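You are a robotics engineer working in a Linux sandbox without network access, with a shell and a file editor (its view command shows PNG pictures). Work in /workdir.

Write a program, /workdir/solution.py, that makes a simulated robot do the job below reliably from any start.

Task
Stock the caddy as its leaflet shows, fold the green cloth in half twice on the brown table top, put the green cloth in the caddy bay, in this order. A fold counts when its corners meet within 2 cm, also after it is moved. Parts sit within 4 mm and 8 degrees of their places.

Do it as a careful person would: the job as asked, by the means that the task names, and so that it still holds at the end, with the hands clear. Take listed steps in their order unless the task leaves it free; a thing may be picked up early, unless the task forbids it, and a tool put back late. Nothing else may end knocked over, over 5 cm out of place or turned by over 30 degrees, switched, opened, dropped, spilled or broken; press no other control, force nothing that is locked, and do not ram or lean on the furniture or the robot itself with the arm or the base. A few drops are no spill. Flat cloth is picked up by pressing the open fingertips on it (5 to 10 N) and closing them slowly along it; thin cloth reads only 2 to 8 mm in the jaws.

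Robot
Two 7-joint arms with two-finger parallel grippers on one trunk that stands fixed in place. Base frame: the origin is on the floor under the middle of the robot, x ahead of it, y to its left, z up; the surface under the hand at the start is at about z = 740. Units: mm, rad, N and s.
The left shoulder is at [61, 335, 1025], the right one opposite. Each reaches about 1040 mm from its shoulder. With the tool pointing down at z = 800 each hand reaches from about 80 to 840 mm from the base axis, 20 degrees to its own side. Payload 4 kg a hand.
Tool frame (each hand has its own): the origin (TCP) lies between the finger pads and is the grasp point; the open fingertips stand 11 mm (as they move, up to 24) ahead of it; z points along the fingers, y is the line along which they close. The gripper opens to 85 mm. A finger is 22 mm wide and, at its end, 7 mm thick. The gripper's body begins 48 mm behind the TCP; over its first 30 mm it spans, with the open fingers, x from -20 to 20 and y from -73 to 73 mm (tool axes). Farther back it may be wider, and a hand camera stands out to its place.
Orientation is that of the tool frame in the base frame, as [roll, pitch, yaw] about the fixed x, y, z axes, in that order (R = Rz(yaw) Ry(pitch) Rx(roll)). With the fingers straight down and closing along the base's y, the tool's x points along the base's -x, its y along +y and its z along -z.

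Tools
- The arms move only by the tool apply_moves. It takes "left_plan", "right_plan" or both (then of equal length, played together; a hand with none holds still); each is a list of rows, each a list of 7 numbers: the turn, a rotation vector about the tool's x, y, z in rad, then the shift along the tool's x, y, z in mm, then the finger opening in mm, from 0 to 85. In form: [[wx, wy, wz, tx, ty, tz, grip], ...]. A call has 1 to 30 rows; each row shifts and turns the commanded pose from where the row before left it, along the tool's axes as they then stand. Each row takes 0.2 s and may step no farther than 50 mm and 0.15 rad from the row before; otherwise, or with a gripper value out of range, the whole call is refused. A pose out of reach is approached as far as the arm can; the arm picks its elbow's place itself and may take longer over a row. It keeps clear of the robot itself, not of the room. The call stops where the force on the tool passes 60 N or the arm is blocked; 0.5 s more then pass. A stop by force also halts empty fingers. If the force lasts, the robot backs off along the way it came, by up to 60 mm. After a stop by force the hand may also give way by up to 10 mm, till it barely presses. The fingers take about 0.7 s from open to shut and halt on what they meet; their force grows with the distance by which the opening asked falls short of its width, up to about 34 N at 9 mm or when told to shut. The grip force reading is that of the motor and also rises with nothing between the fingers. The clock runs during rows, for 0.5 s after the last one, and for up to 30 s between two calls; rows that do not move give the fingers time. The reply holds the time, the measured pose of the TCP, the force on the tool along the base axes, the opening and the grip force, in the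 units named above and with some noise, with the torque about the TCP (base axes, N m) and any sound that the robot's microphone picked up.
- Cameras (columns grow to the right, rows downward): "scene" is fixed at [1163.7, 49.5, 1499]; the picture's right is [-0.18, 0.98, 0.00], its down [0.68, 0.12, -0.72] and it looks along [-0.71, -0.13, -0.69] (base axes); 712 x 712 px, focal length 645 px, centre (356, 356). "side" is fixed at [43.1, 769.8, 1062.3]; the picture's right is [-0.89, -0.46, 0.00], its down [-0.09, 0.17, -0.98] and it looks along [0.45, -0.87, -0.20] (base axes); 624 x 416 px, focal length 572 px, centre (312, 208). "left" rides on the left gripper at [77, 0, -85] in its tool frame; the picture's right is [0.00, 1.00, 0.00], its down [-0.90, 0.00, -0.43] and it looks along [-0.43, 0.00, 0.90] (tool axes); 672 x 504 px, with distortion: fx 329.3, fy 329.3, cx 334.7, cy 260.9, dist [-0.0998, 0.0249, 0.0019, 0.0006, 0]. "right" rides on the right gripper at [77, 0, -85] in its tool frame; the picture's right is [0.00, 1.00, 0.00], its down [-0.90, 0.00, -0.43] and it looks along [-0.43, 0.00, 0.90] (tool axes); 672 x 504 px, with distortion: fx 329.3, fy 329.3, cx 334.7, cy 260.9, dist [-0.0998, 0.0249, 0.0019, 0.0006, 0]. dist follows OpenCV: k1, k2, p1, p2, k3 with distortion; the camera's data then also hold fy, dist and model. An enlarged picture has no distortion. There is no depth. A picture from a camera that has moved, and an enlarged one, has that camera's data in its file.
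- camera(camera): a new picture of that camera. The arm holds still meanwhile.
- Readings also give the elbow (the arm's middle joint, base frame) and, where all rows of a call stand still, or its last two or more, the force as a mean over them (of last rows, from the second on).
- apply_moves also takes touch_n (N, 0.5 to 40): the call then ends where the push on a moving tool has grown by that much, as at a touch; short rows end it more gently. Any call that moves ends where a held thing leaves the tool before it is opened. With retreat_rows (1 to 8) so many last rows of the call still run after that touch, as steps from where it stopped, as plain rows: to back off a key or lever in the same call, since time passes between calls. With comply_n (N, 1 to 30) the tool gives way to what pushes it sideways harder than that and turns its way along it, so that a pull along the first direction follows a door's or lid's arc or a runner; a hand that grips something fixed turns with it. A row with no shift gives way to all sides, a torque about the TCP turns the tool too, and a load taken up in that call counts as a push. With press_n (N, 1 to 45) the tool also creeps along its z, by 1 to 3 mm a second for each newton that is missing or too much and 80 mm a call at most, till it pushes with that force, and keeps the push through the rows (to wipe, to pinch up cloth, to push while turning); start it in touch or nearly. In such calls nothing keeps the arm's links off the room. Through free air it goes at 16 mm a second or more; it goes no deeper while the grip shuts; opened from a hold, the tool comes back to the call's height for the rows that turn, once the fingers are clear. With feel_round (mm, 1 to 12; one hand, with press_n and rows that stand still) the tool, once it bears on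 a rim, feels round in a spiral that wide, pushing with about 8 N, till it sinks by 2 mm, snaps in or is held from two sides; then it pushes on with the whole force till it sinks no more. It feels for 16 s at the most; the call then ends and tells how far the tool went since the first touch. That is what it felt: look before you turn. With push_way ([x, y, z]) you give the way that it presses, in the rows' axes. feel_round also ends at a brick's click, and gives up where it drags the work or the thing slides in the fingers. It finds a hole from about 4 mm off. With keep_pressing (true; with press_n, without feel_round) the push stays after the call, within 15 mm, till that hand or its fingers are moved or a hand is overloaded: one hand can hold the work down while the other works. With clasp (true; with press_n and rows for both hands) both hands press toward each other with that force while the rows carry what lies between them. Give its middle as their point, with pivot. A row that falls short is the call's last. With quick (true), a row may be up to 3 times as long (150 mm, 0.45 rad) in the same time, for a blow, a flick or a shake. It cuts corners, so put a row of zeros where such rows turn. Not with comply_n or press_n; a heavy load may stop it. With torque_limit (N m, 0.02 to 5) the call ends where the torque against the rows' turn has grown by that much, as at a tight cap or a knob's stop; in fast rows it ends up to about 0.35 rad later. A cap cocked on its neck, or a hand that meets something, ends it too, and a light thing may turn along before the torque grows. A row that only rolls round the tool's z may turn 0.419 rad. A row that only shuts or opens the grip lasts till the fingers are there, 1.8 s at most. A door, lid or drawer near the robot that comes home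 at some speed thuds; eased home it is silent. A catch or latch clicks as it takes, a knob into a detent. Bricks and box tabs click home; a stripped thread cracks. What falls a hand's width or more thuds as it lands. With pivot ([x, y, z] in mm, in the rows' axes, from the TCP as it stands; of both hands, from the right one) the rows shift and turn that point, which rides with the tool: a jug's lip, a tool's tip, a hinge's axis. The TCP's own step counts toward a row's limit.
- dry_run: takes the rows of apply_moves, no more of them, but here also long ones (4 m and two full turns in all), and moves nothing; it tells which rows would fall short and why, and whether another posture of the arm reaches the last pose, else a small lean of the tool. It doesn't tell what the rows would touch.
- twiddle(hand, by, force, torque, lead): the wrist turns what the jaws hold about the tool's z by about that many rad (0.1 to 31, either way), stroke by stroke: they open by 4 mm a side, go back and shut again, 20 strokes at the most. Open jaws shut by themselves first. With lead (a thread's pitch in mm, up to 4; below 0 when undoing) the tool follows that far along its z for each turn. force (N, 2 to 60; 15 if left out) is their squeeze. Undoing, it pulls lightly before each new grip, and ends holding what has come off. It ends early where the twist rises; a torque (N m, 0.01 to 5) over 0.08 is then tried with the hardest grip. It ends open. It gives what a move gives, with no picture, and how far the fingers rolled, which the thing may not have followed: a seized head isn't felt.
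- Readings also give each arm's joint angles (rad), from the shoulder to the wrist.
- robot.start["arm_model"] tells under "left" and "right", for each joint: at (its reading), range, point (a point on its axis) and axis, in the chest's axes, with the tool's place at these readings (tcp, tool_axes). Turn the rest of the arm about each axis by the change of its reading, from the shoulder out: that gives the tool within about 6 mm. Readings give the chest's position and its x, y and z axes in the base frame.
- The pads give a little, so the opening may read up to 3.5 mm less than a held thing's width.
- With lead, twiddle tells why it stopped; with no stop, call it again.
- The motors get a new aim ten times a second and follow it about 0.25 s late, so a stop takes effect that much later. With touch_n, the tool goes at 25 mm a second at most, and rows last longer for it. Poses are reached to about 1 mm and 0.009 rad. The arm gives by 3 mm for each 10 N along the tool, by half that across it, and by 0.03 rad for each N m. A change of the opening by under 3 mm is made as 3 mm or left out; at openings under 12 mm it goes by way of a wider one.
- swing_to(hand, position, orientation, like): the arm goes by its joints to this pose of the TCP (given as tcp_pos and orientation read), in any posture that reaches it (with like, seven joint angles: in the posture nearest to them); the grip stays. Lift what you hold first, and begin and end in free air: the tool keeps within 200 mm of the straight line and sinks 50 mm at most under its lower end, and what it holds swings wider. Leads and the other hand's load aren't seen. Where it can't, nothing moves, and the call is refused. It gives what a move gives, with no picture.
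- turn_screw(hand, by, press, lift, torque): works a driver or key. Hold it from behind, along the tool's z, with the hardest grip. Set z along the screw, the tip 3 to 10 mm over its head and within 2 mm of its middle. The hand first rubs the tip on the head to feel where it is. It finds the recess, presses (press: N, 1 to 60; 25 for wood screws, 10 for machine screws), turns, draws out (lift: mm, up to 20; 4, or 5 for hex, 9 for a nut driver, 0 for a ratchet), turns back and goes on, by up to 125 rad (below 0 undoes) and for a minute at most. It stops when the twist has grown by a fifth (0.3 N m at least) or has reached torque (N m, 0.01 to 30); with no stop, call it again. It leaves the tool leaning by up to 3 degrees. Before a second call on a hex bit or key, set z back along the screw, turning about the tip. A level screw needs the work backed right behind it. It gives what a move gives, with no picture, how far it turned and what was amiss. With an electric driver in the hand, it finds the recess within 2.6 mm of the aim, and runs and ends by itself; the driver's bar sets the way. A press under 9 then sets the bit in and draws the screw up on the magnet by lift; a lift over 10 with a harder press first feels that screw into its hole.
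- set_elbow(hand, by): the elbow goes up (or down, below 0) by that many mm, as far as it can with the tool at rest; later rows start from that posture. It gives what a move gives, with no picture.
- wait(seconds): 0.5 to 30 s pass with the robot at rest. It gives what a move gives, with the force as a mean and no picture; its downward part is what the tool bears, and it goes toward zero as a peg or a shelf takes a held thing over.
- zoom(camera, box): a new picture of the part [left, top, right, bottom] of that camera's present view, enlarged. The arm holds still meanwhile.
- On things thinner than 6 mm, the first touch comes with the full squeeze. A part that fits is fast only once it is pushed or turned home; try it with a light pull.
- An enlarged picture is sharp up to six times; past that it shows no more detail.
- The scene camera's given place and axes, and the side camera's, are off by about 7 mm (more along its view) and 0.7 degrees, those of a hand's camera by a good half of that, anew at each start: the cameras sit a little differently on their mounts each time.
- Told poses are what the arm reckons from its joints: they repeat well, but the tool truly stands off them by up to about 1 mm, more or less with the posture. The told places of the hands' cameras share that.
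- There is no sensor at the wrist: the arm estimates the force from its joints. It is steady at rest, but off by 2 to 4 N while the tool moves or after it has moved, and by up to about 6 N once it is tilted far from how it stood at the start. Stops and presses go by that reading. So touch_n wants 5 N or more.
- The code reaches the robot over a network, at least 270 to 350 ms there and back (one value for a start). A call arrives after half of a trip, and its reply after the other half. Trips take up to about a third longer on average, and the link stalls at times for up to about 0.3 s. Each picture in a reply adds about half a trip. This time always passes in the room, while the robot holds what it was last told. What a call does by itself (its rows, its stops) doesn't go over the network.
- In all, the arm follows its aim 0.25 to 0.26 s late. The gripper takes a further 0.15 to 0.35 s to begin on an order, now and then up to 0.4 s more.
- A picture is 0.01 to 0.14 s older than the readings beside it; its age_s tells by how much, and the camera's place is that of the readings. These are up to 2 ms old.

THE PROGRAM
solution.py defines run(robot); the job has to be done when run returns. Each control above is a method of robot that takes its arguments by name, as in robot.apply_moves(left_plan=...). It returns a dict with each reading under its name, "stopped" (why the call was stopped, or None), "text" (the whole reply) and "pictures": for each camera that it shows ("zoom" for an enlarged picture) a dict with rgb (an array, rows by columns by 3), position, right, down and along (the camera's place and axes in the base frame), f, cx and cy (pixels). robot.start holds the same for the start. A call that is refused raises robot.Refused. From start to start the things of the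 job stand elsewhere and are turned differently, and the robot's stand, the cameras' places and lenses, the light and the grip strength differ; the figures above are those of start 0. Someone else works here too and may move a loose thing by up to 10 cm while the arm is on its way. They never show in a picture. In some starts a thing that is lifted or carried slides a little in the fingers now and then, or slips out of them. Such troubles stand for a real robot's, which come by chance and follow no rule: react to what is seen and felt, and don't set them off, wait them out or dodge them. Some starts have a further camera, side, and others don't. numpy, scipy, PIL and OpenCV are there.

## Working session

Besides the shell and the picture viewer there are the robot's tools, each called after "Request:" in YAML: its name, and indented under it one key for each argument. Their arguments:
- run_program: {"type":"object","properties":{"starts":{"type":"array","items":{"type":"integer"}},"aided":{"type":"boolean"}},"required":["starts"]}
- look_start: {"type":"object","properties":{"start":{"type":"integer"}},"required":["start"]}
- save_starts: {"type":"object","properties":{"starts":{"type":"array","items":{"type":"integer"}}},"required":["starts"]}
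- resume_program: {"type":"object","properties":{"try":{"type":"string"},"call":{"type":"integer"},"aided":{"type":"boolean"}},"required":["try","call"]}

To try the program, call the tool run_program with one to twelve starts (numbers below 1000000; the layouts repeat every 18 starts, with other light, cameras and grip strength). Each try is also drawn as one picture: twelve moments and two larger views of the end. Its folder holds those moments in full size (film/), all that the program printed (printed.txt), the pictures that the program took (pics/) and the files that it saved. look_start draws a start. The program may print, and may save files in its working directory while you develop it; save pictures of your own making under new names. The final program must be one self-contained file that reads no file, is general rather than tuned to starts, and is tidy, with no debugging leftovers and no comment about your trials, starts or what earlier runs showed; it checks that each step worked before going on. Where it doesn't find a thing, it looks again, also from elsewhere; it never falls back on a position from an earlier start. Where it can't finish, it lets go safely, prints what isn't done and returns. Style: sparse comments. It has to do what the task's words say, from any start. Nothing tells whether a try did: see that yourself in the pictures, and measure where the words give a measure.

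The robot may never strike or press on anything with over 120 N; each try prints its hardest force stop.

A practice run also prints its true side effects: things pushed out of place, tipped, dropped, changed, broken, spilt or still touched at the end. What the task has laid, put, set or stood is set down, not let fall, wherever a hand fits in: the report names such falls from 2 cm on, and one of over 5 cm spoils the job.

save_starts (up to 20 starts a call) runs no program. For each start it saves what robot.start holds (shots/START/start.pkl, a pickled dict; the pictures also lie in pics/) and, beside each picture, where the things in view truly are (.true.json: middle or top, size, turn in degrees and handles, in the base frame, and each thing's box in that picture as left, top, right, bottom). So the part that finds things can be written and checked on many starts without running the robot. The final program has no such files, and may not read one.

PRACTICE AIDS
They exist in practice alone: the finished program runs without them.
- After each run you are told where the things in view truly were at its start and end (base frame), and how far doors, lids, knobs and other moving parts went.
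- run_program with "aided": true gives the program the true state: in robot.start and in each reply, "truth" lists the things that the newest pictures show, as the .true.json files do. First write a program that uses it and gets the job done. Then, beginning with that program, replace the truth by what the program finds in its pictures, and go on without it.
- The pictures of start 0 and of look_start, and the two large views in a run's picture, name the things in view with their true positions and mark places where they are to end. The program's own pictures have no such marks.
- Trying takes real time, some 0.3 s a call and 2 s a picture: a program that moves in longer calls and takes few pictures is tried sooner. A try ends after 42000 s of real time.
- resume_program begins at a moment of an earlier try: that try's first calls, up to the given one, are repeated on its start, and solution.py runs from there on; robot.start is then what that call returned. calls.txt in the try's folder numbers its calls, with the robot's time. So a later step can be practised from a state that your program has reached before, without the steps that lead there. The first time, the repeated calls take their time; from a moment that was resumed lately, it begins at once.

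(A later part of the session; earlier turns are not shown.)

View /workdir/dev/b.png

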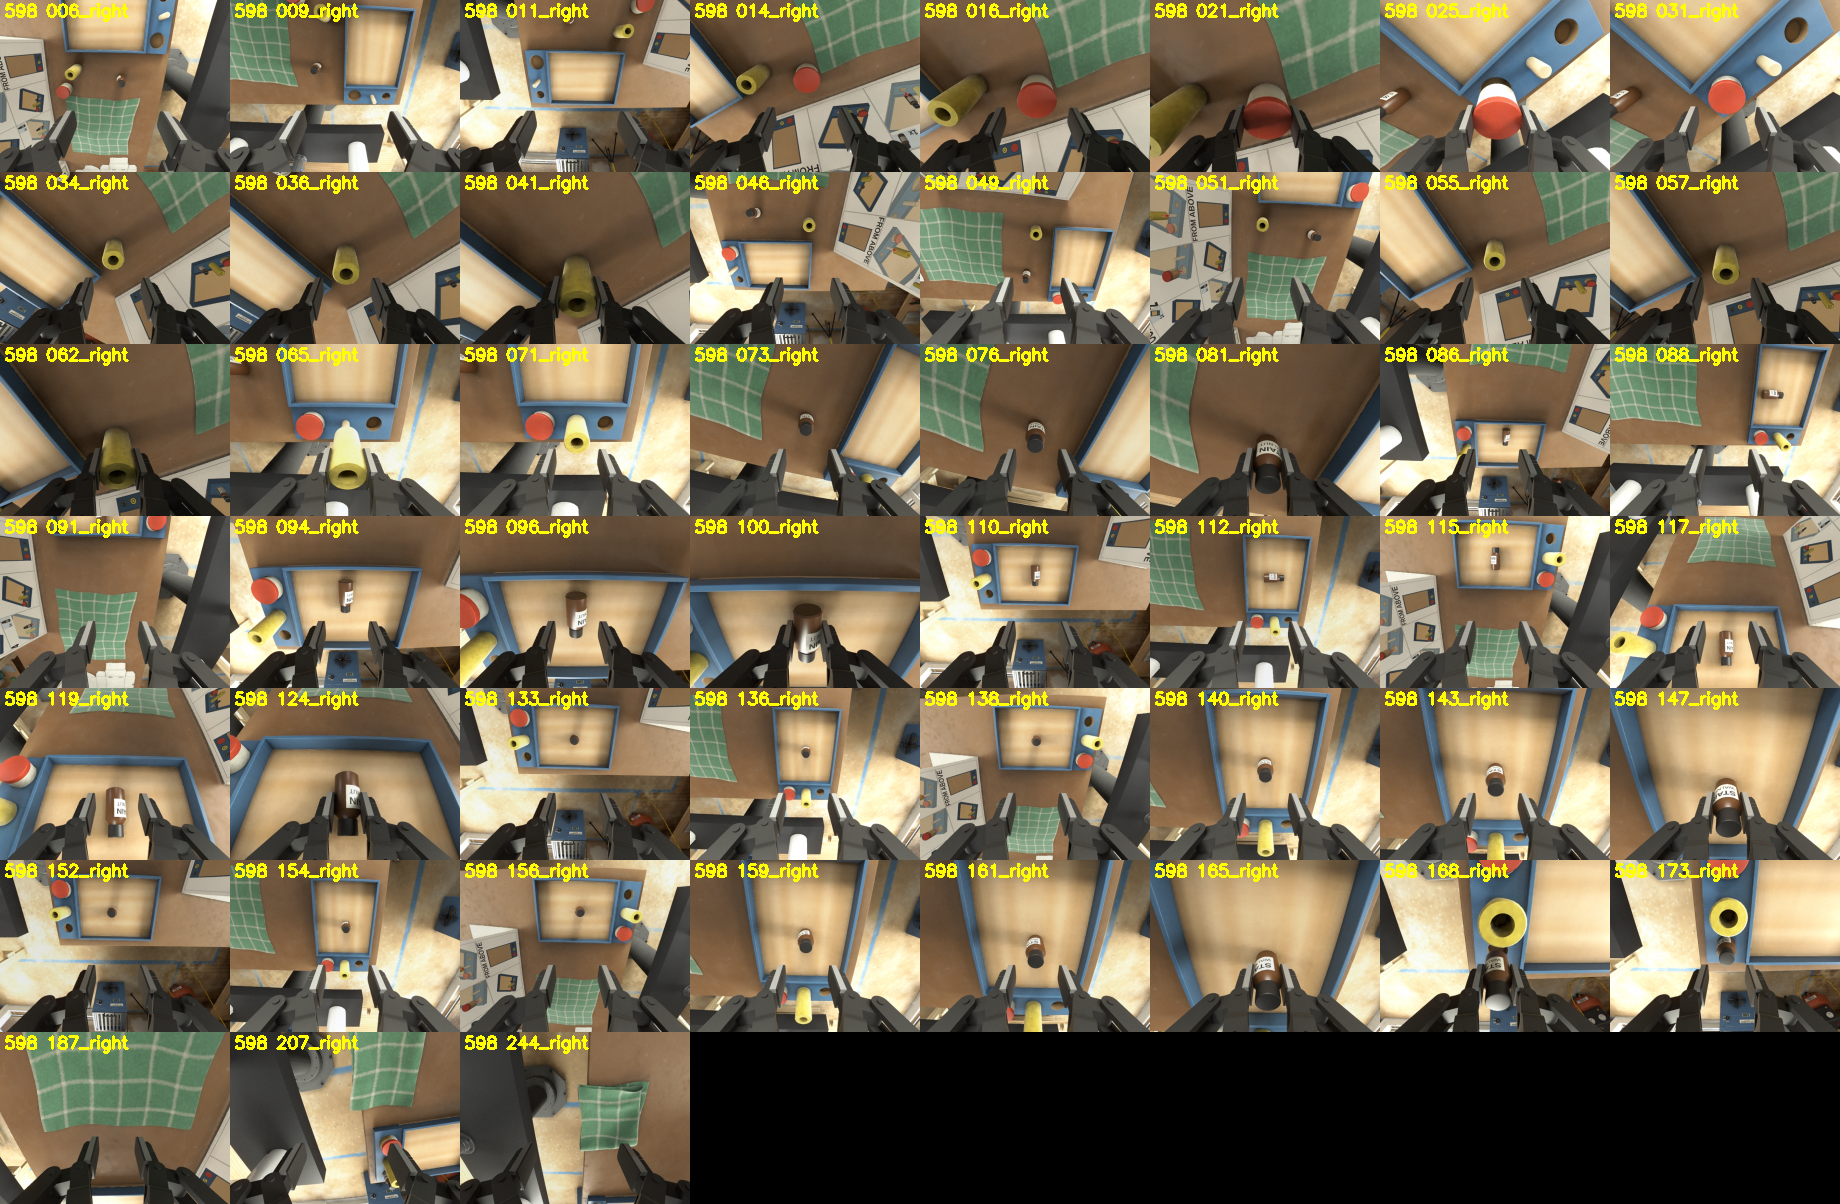

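View /workdir/dev/c.png

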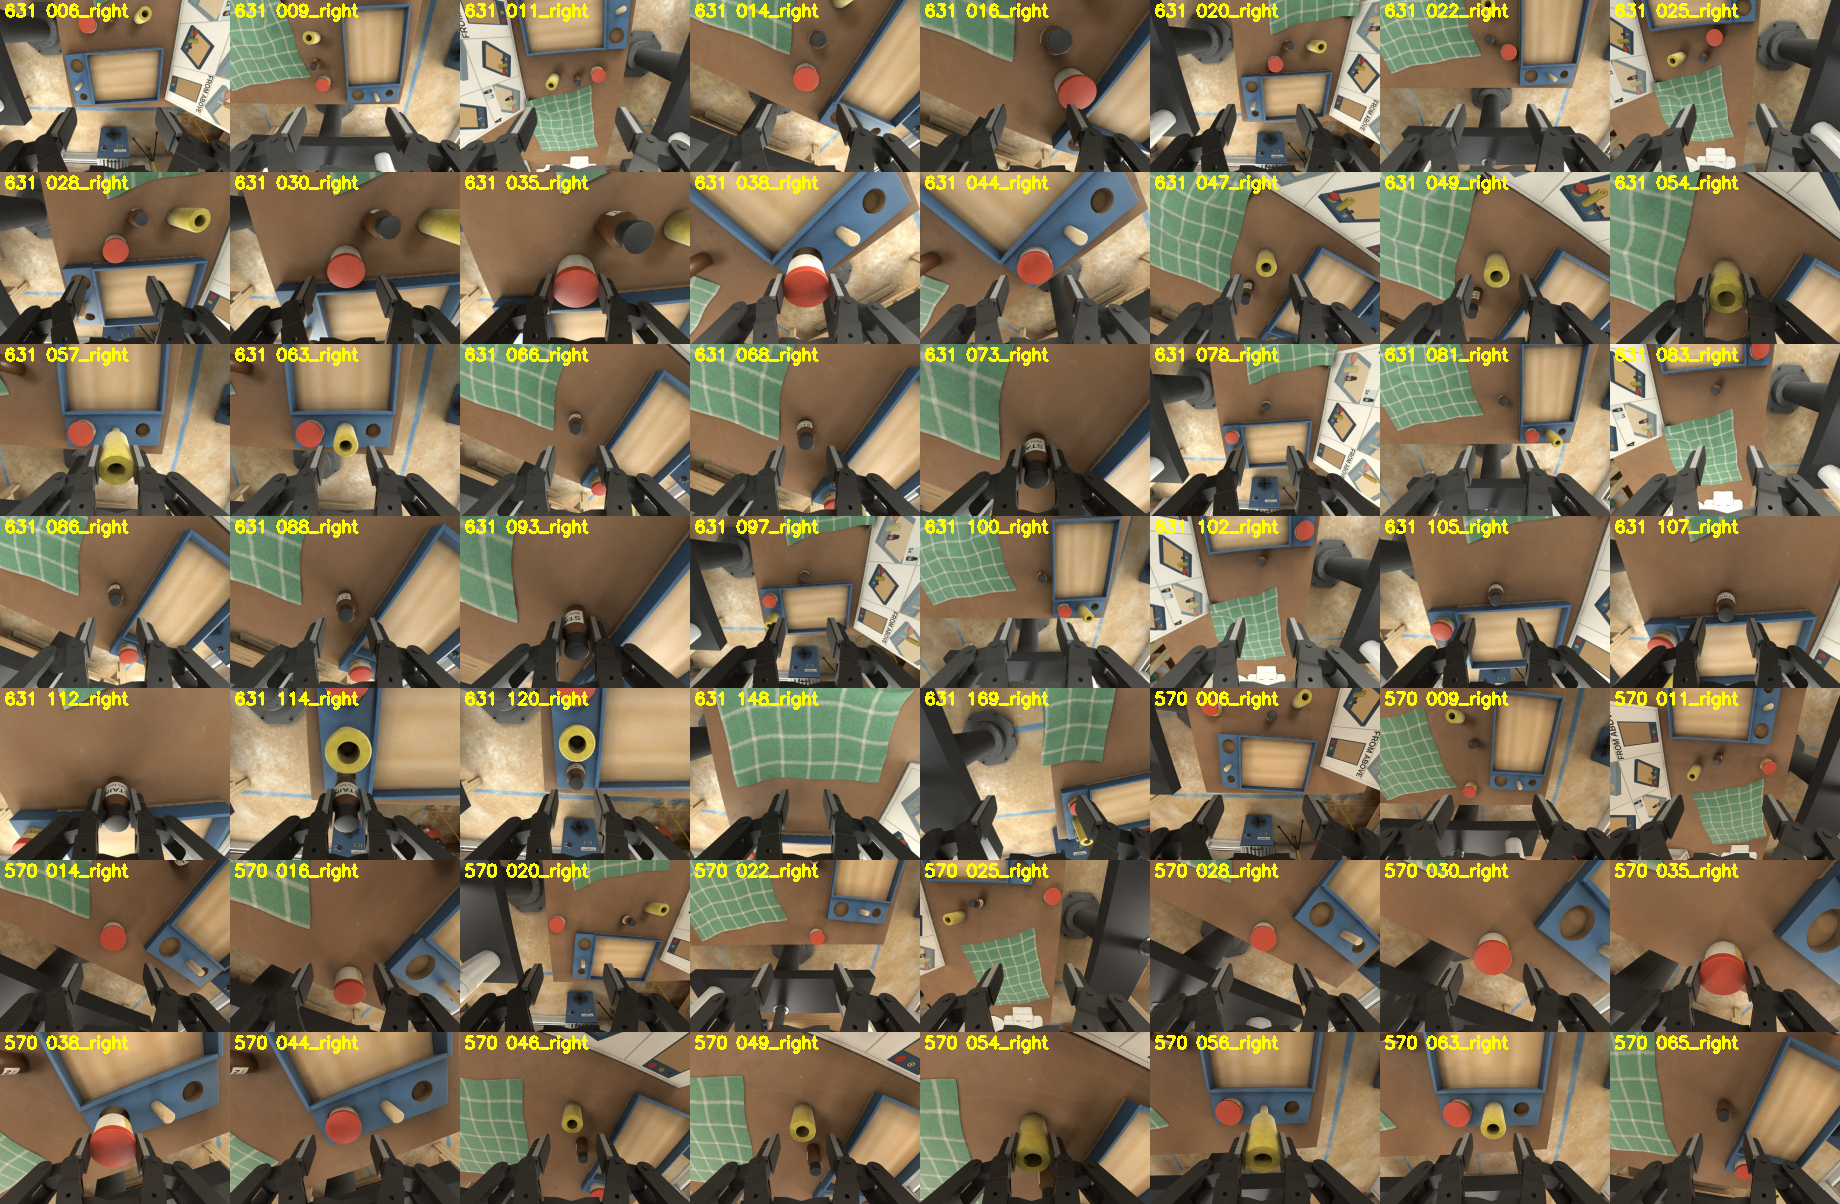

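View /workdir/dev/d.png

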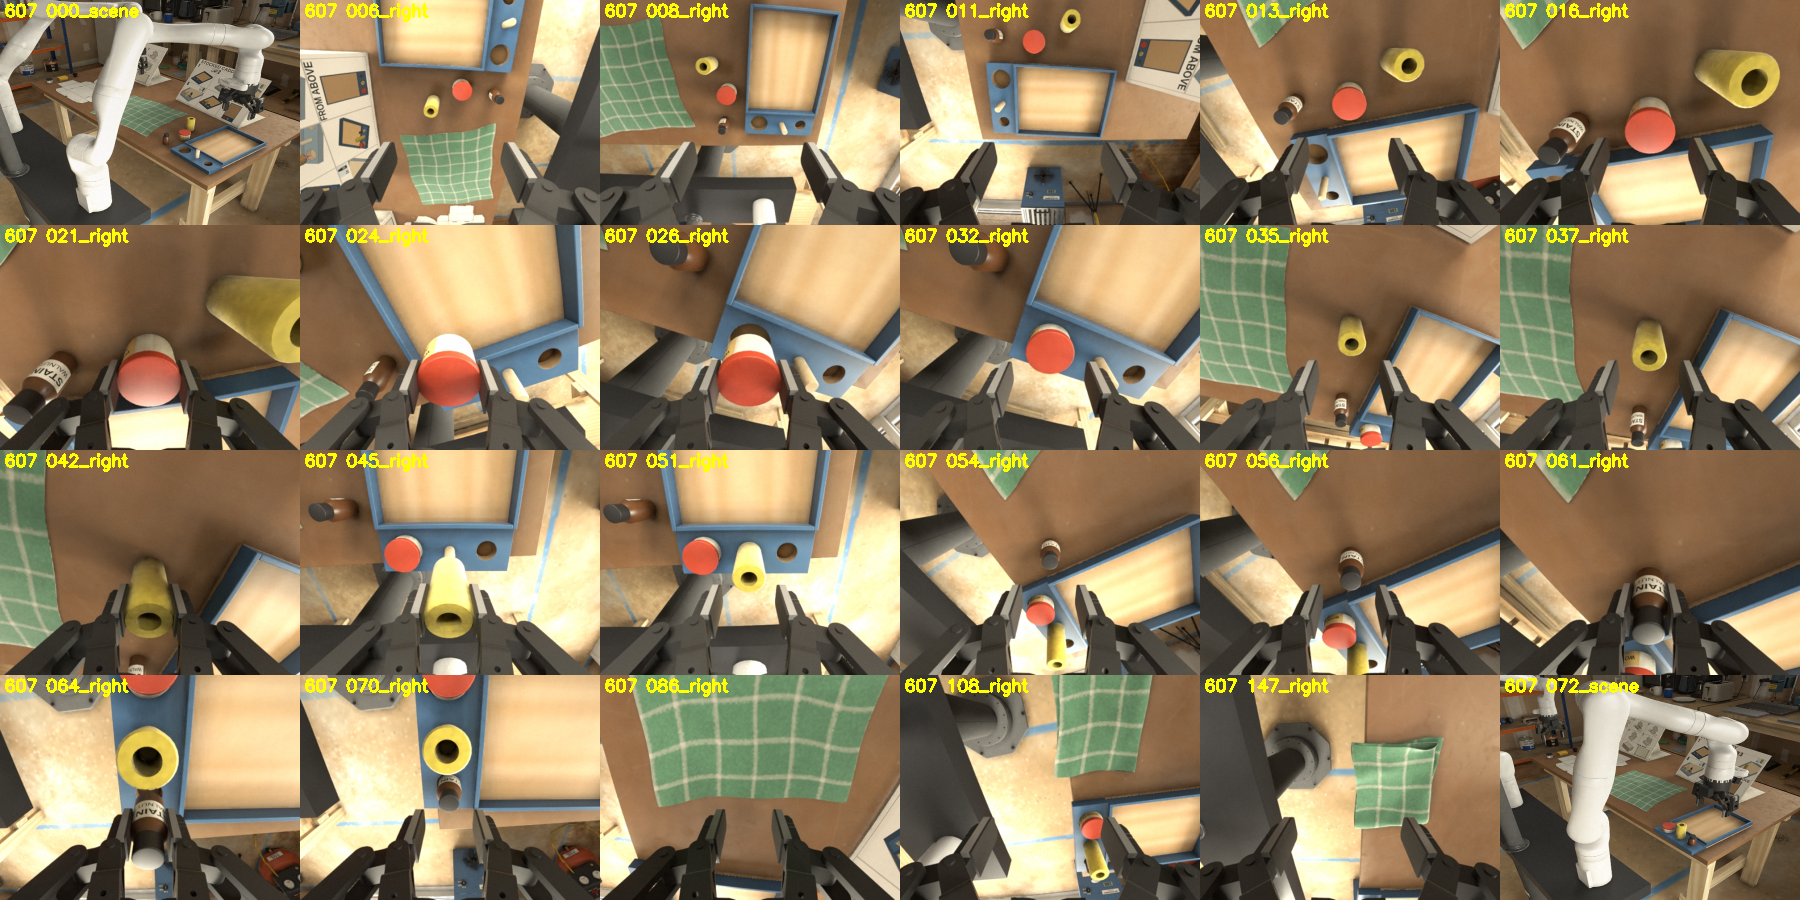

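```bash
cd /workdir && cmp solution.py dev/final_064.py && echo identical; python3 -m pyflakes solution.py 2>/dev/null; grep -n -E 'open\(|pickle|truth|note\(|#dev|imwrite|imread|np\.load|sleep' solution.py; grep -n -i -E '#.*(start [0-9]|trial|earlier|run )' solution.py; grep -n -E '^(import|from) |print\(' solution.py; tail -22 solution.py
```

```text
identical
539:        # A pale stripe may run along the edge; it is less red than the table.
2:from contextlib import suppress
3:from functools import partial
4:from itertools import product
6:import cv2
7:import numpy as np
8:from scipy.ndimage import maximum_filter1d
9:from scipy.optimize import least_squares
10:from scipy.spatial.transform import Rotation
1569:            print(f'Stopped, because {failure}. Not done: {", ".join(list(steps)[number:])}.')
1574:        print(f'The hands could not be parked, because {failure}.')
        if inside < 0.95 or not 0.7 < 4 * sheet.area / CLOTH.prod() < 1.25:
            raise Failed('the cloth does not lie neatly in the bay')


def run(robot):
    rig = Rig(robot)
    stocking = Stocking(rig)
    folding = Folding(rig, stocking)
    steps = {'find the caddy': stocking.survey,
             **{f'seat the {part.name}': partial(stocking.stock, part) for part in stocking.parts},
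             'fold the cloth once': folding.first_fold, 'fold it again': folding.second_fold,
             'lay it in the bay': folding.stow}
    for number, step in enumerate(steps.values()):
        try:
            step()
        except Exception as failure:
            print(f'Stopped, because {failure}. Not done: {", ".join(list(steps)[number:])}.')
            break
    try:
        rig.withdraw()
    except Failed as failure:
        print(f'The hands could not be parked, because {failure}.')
```

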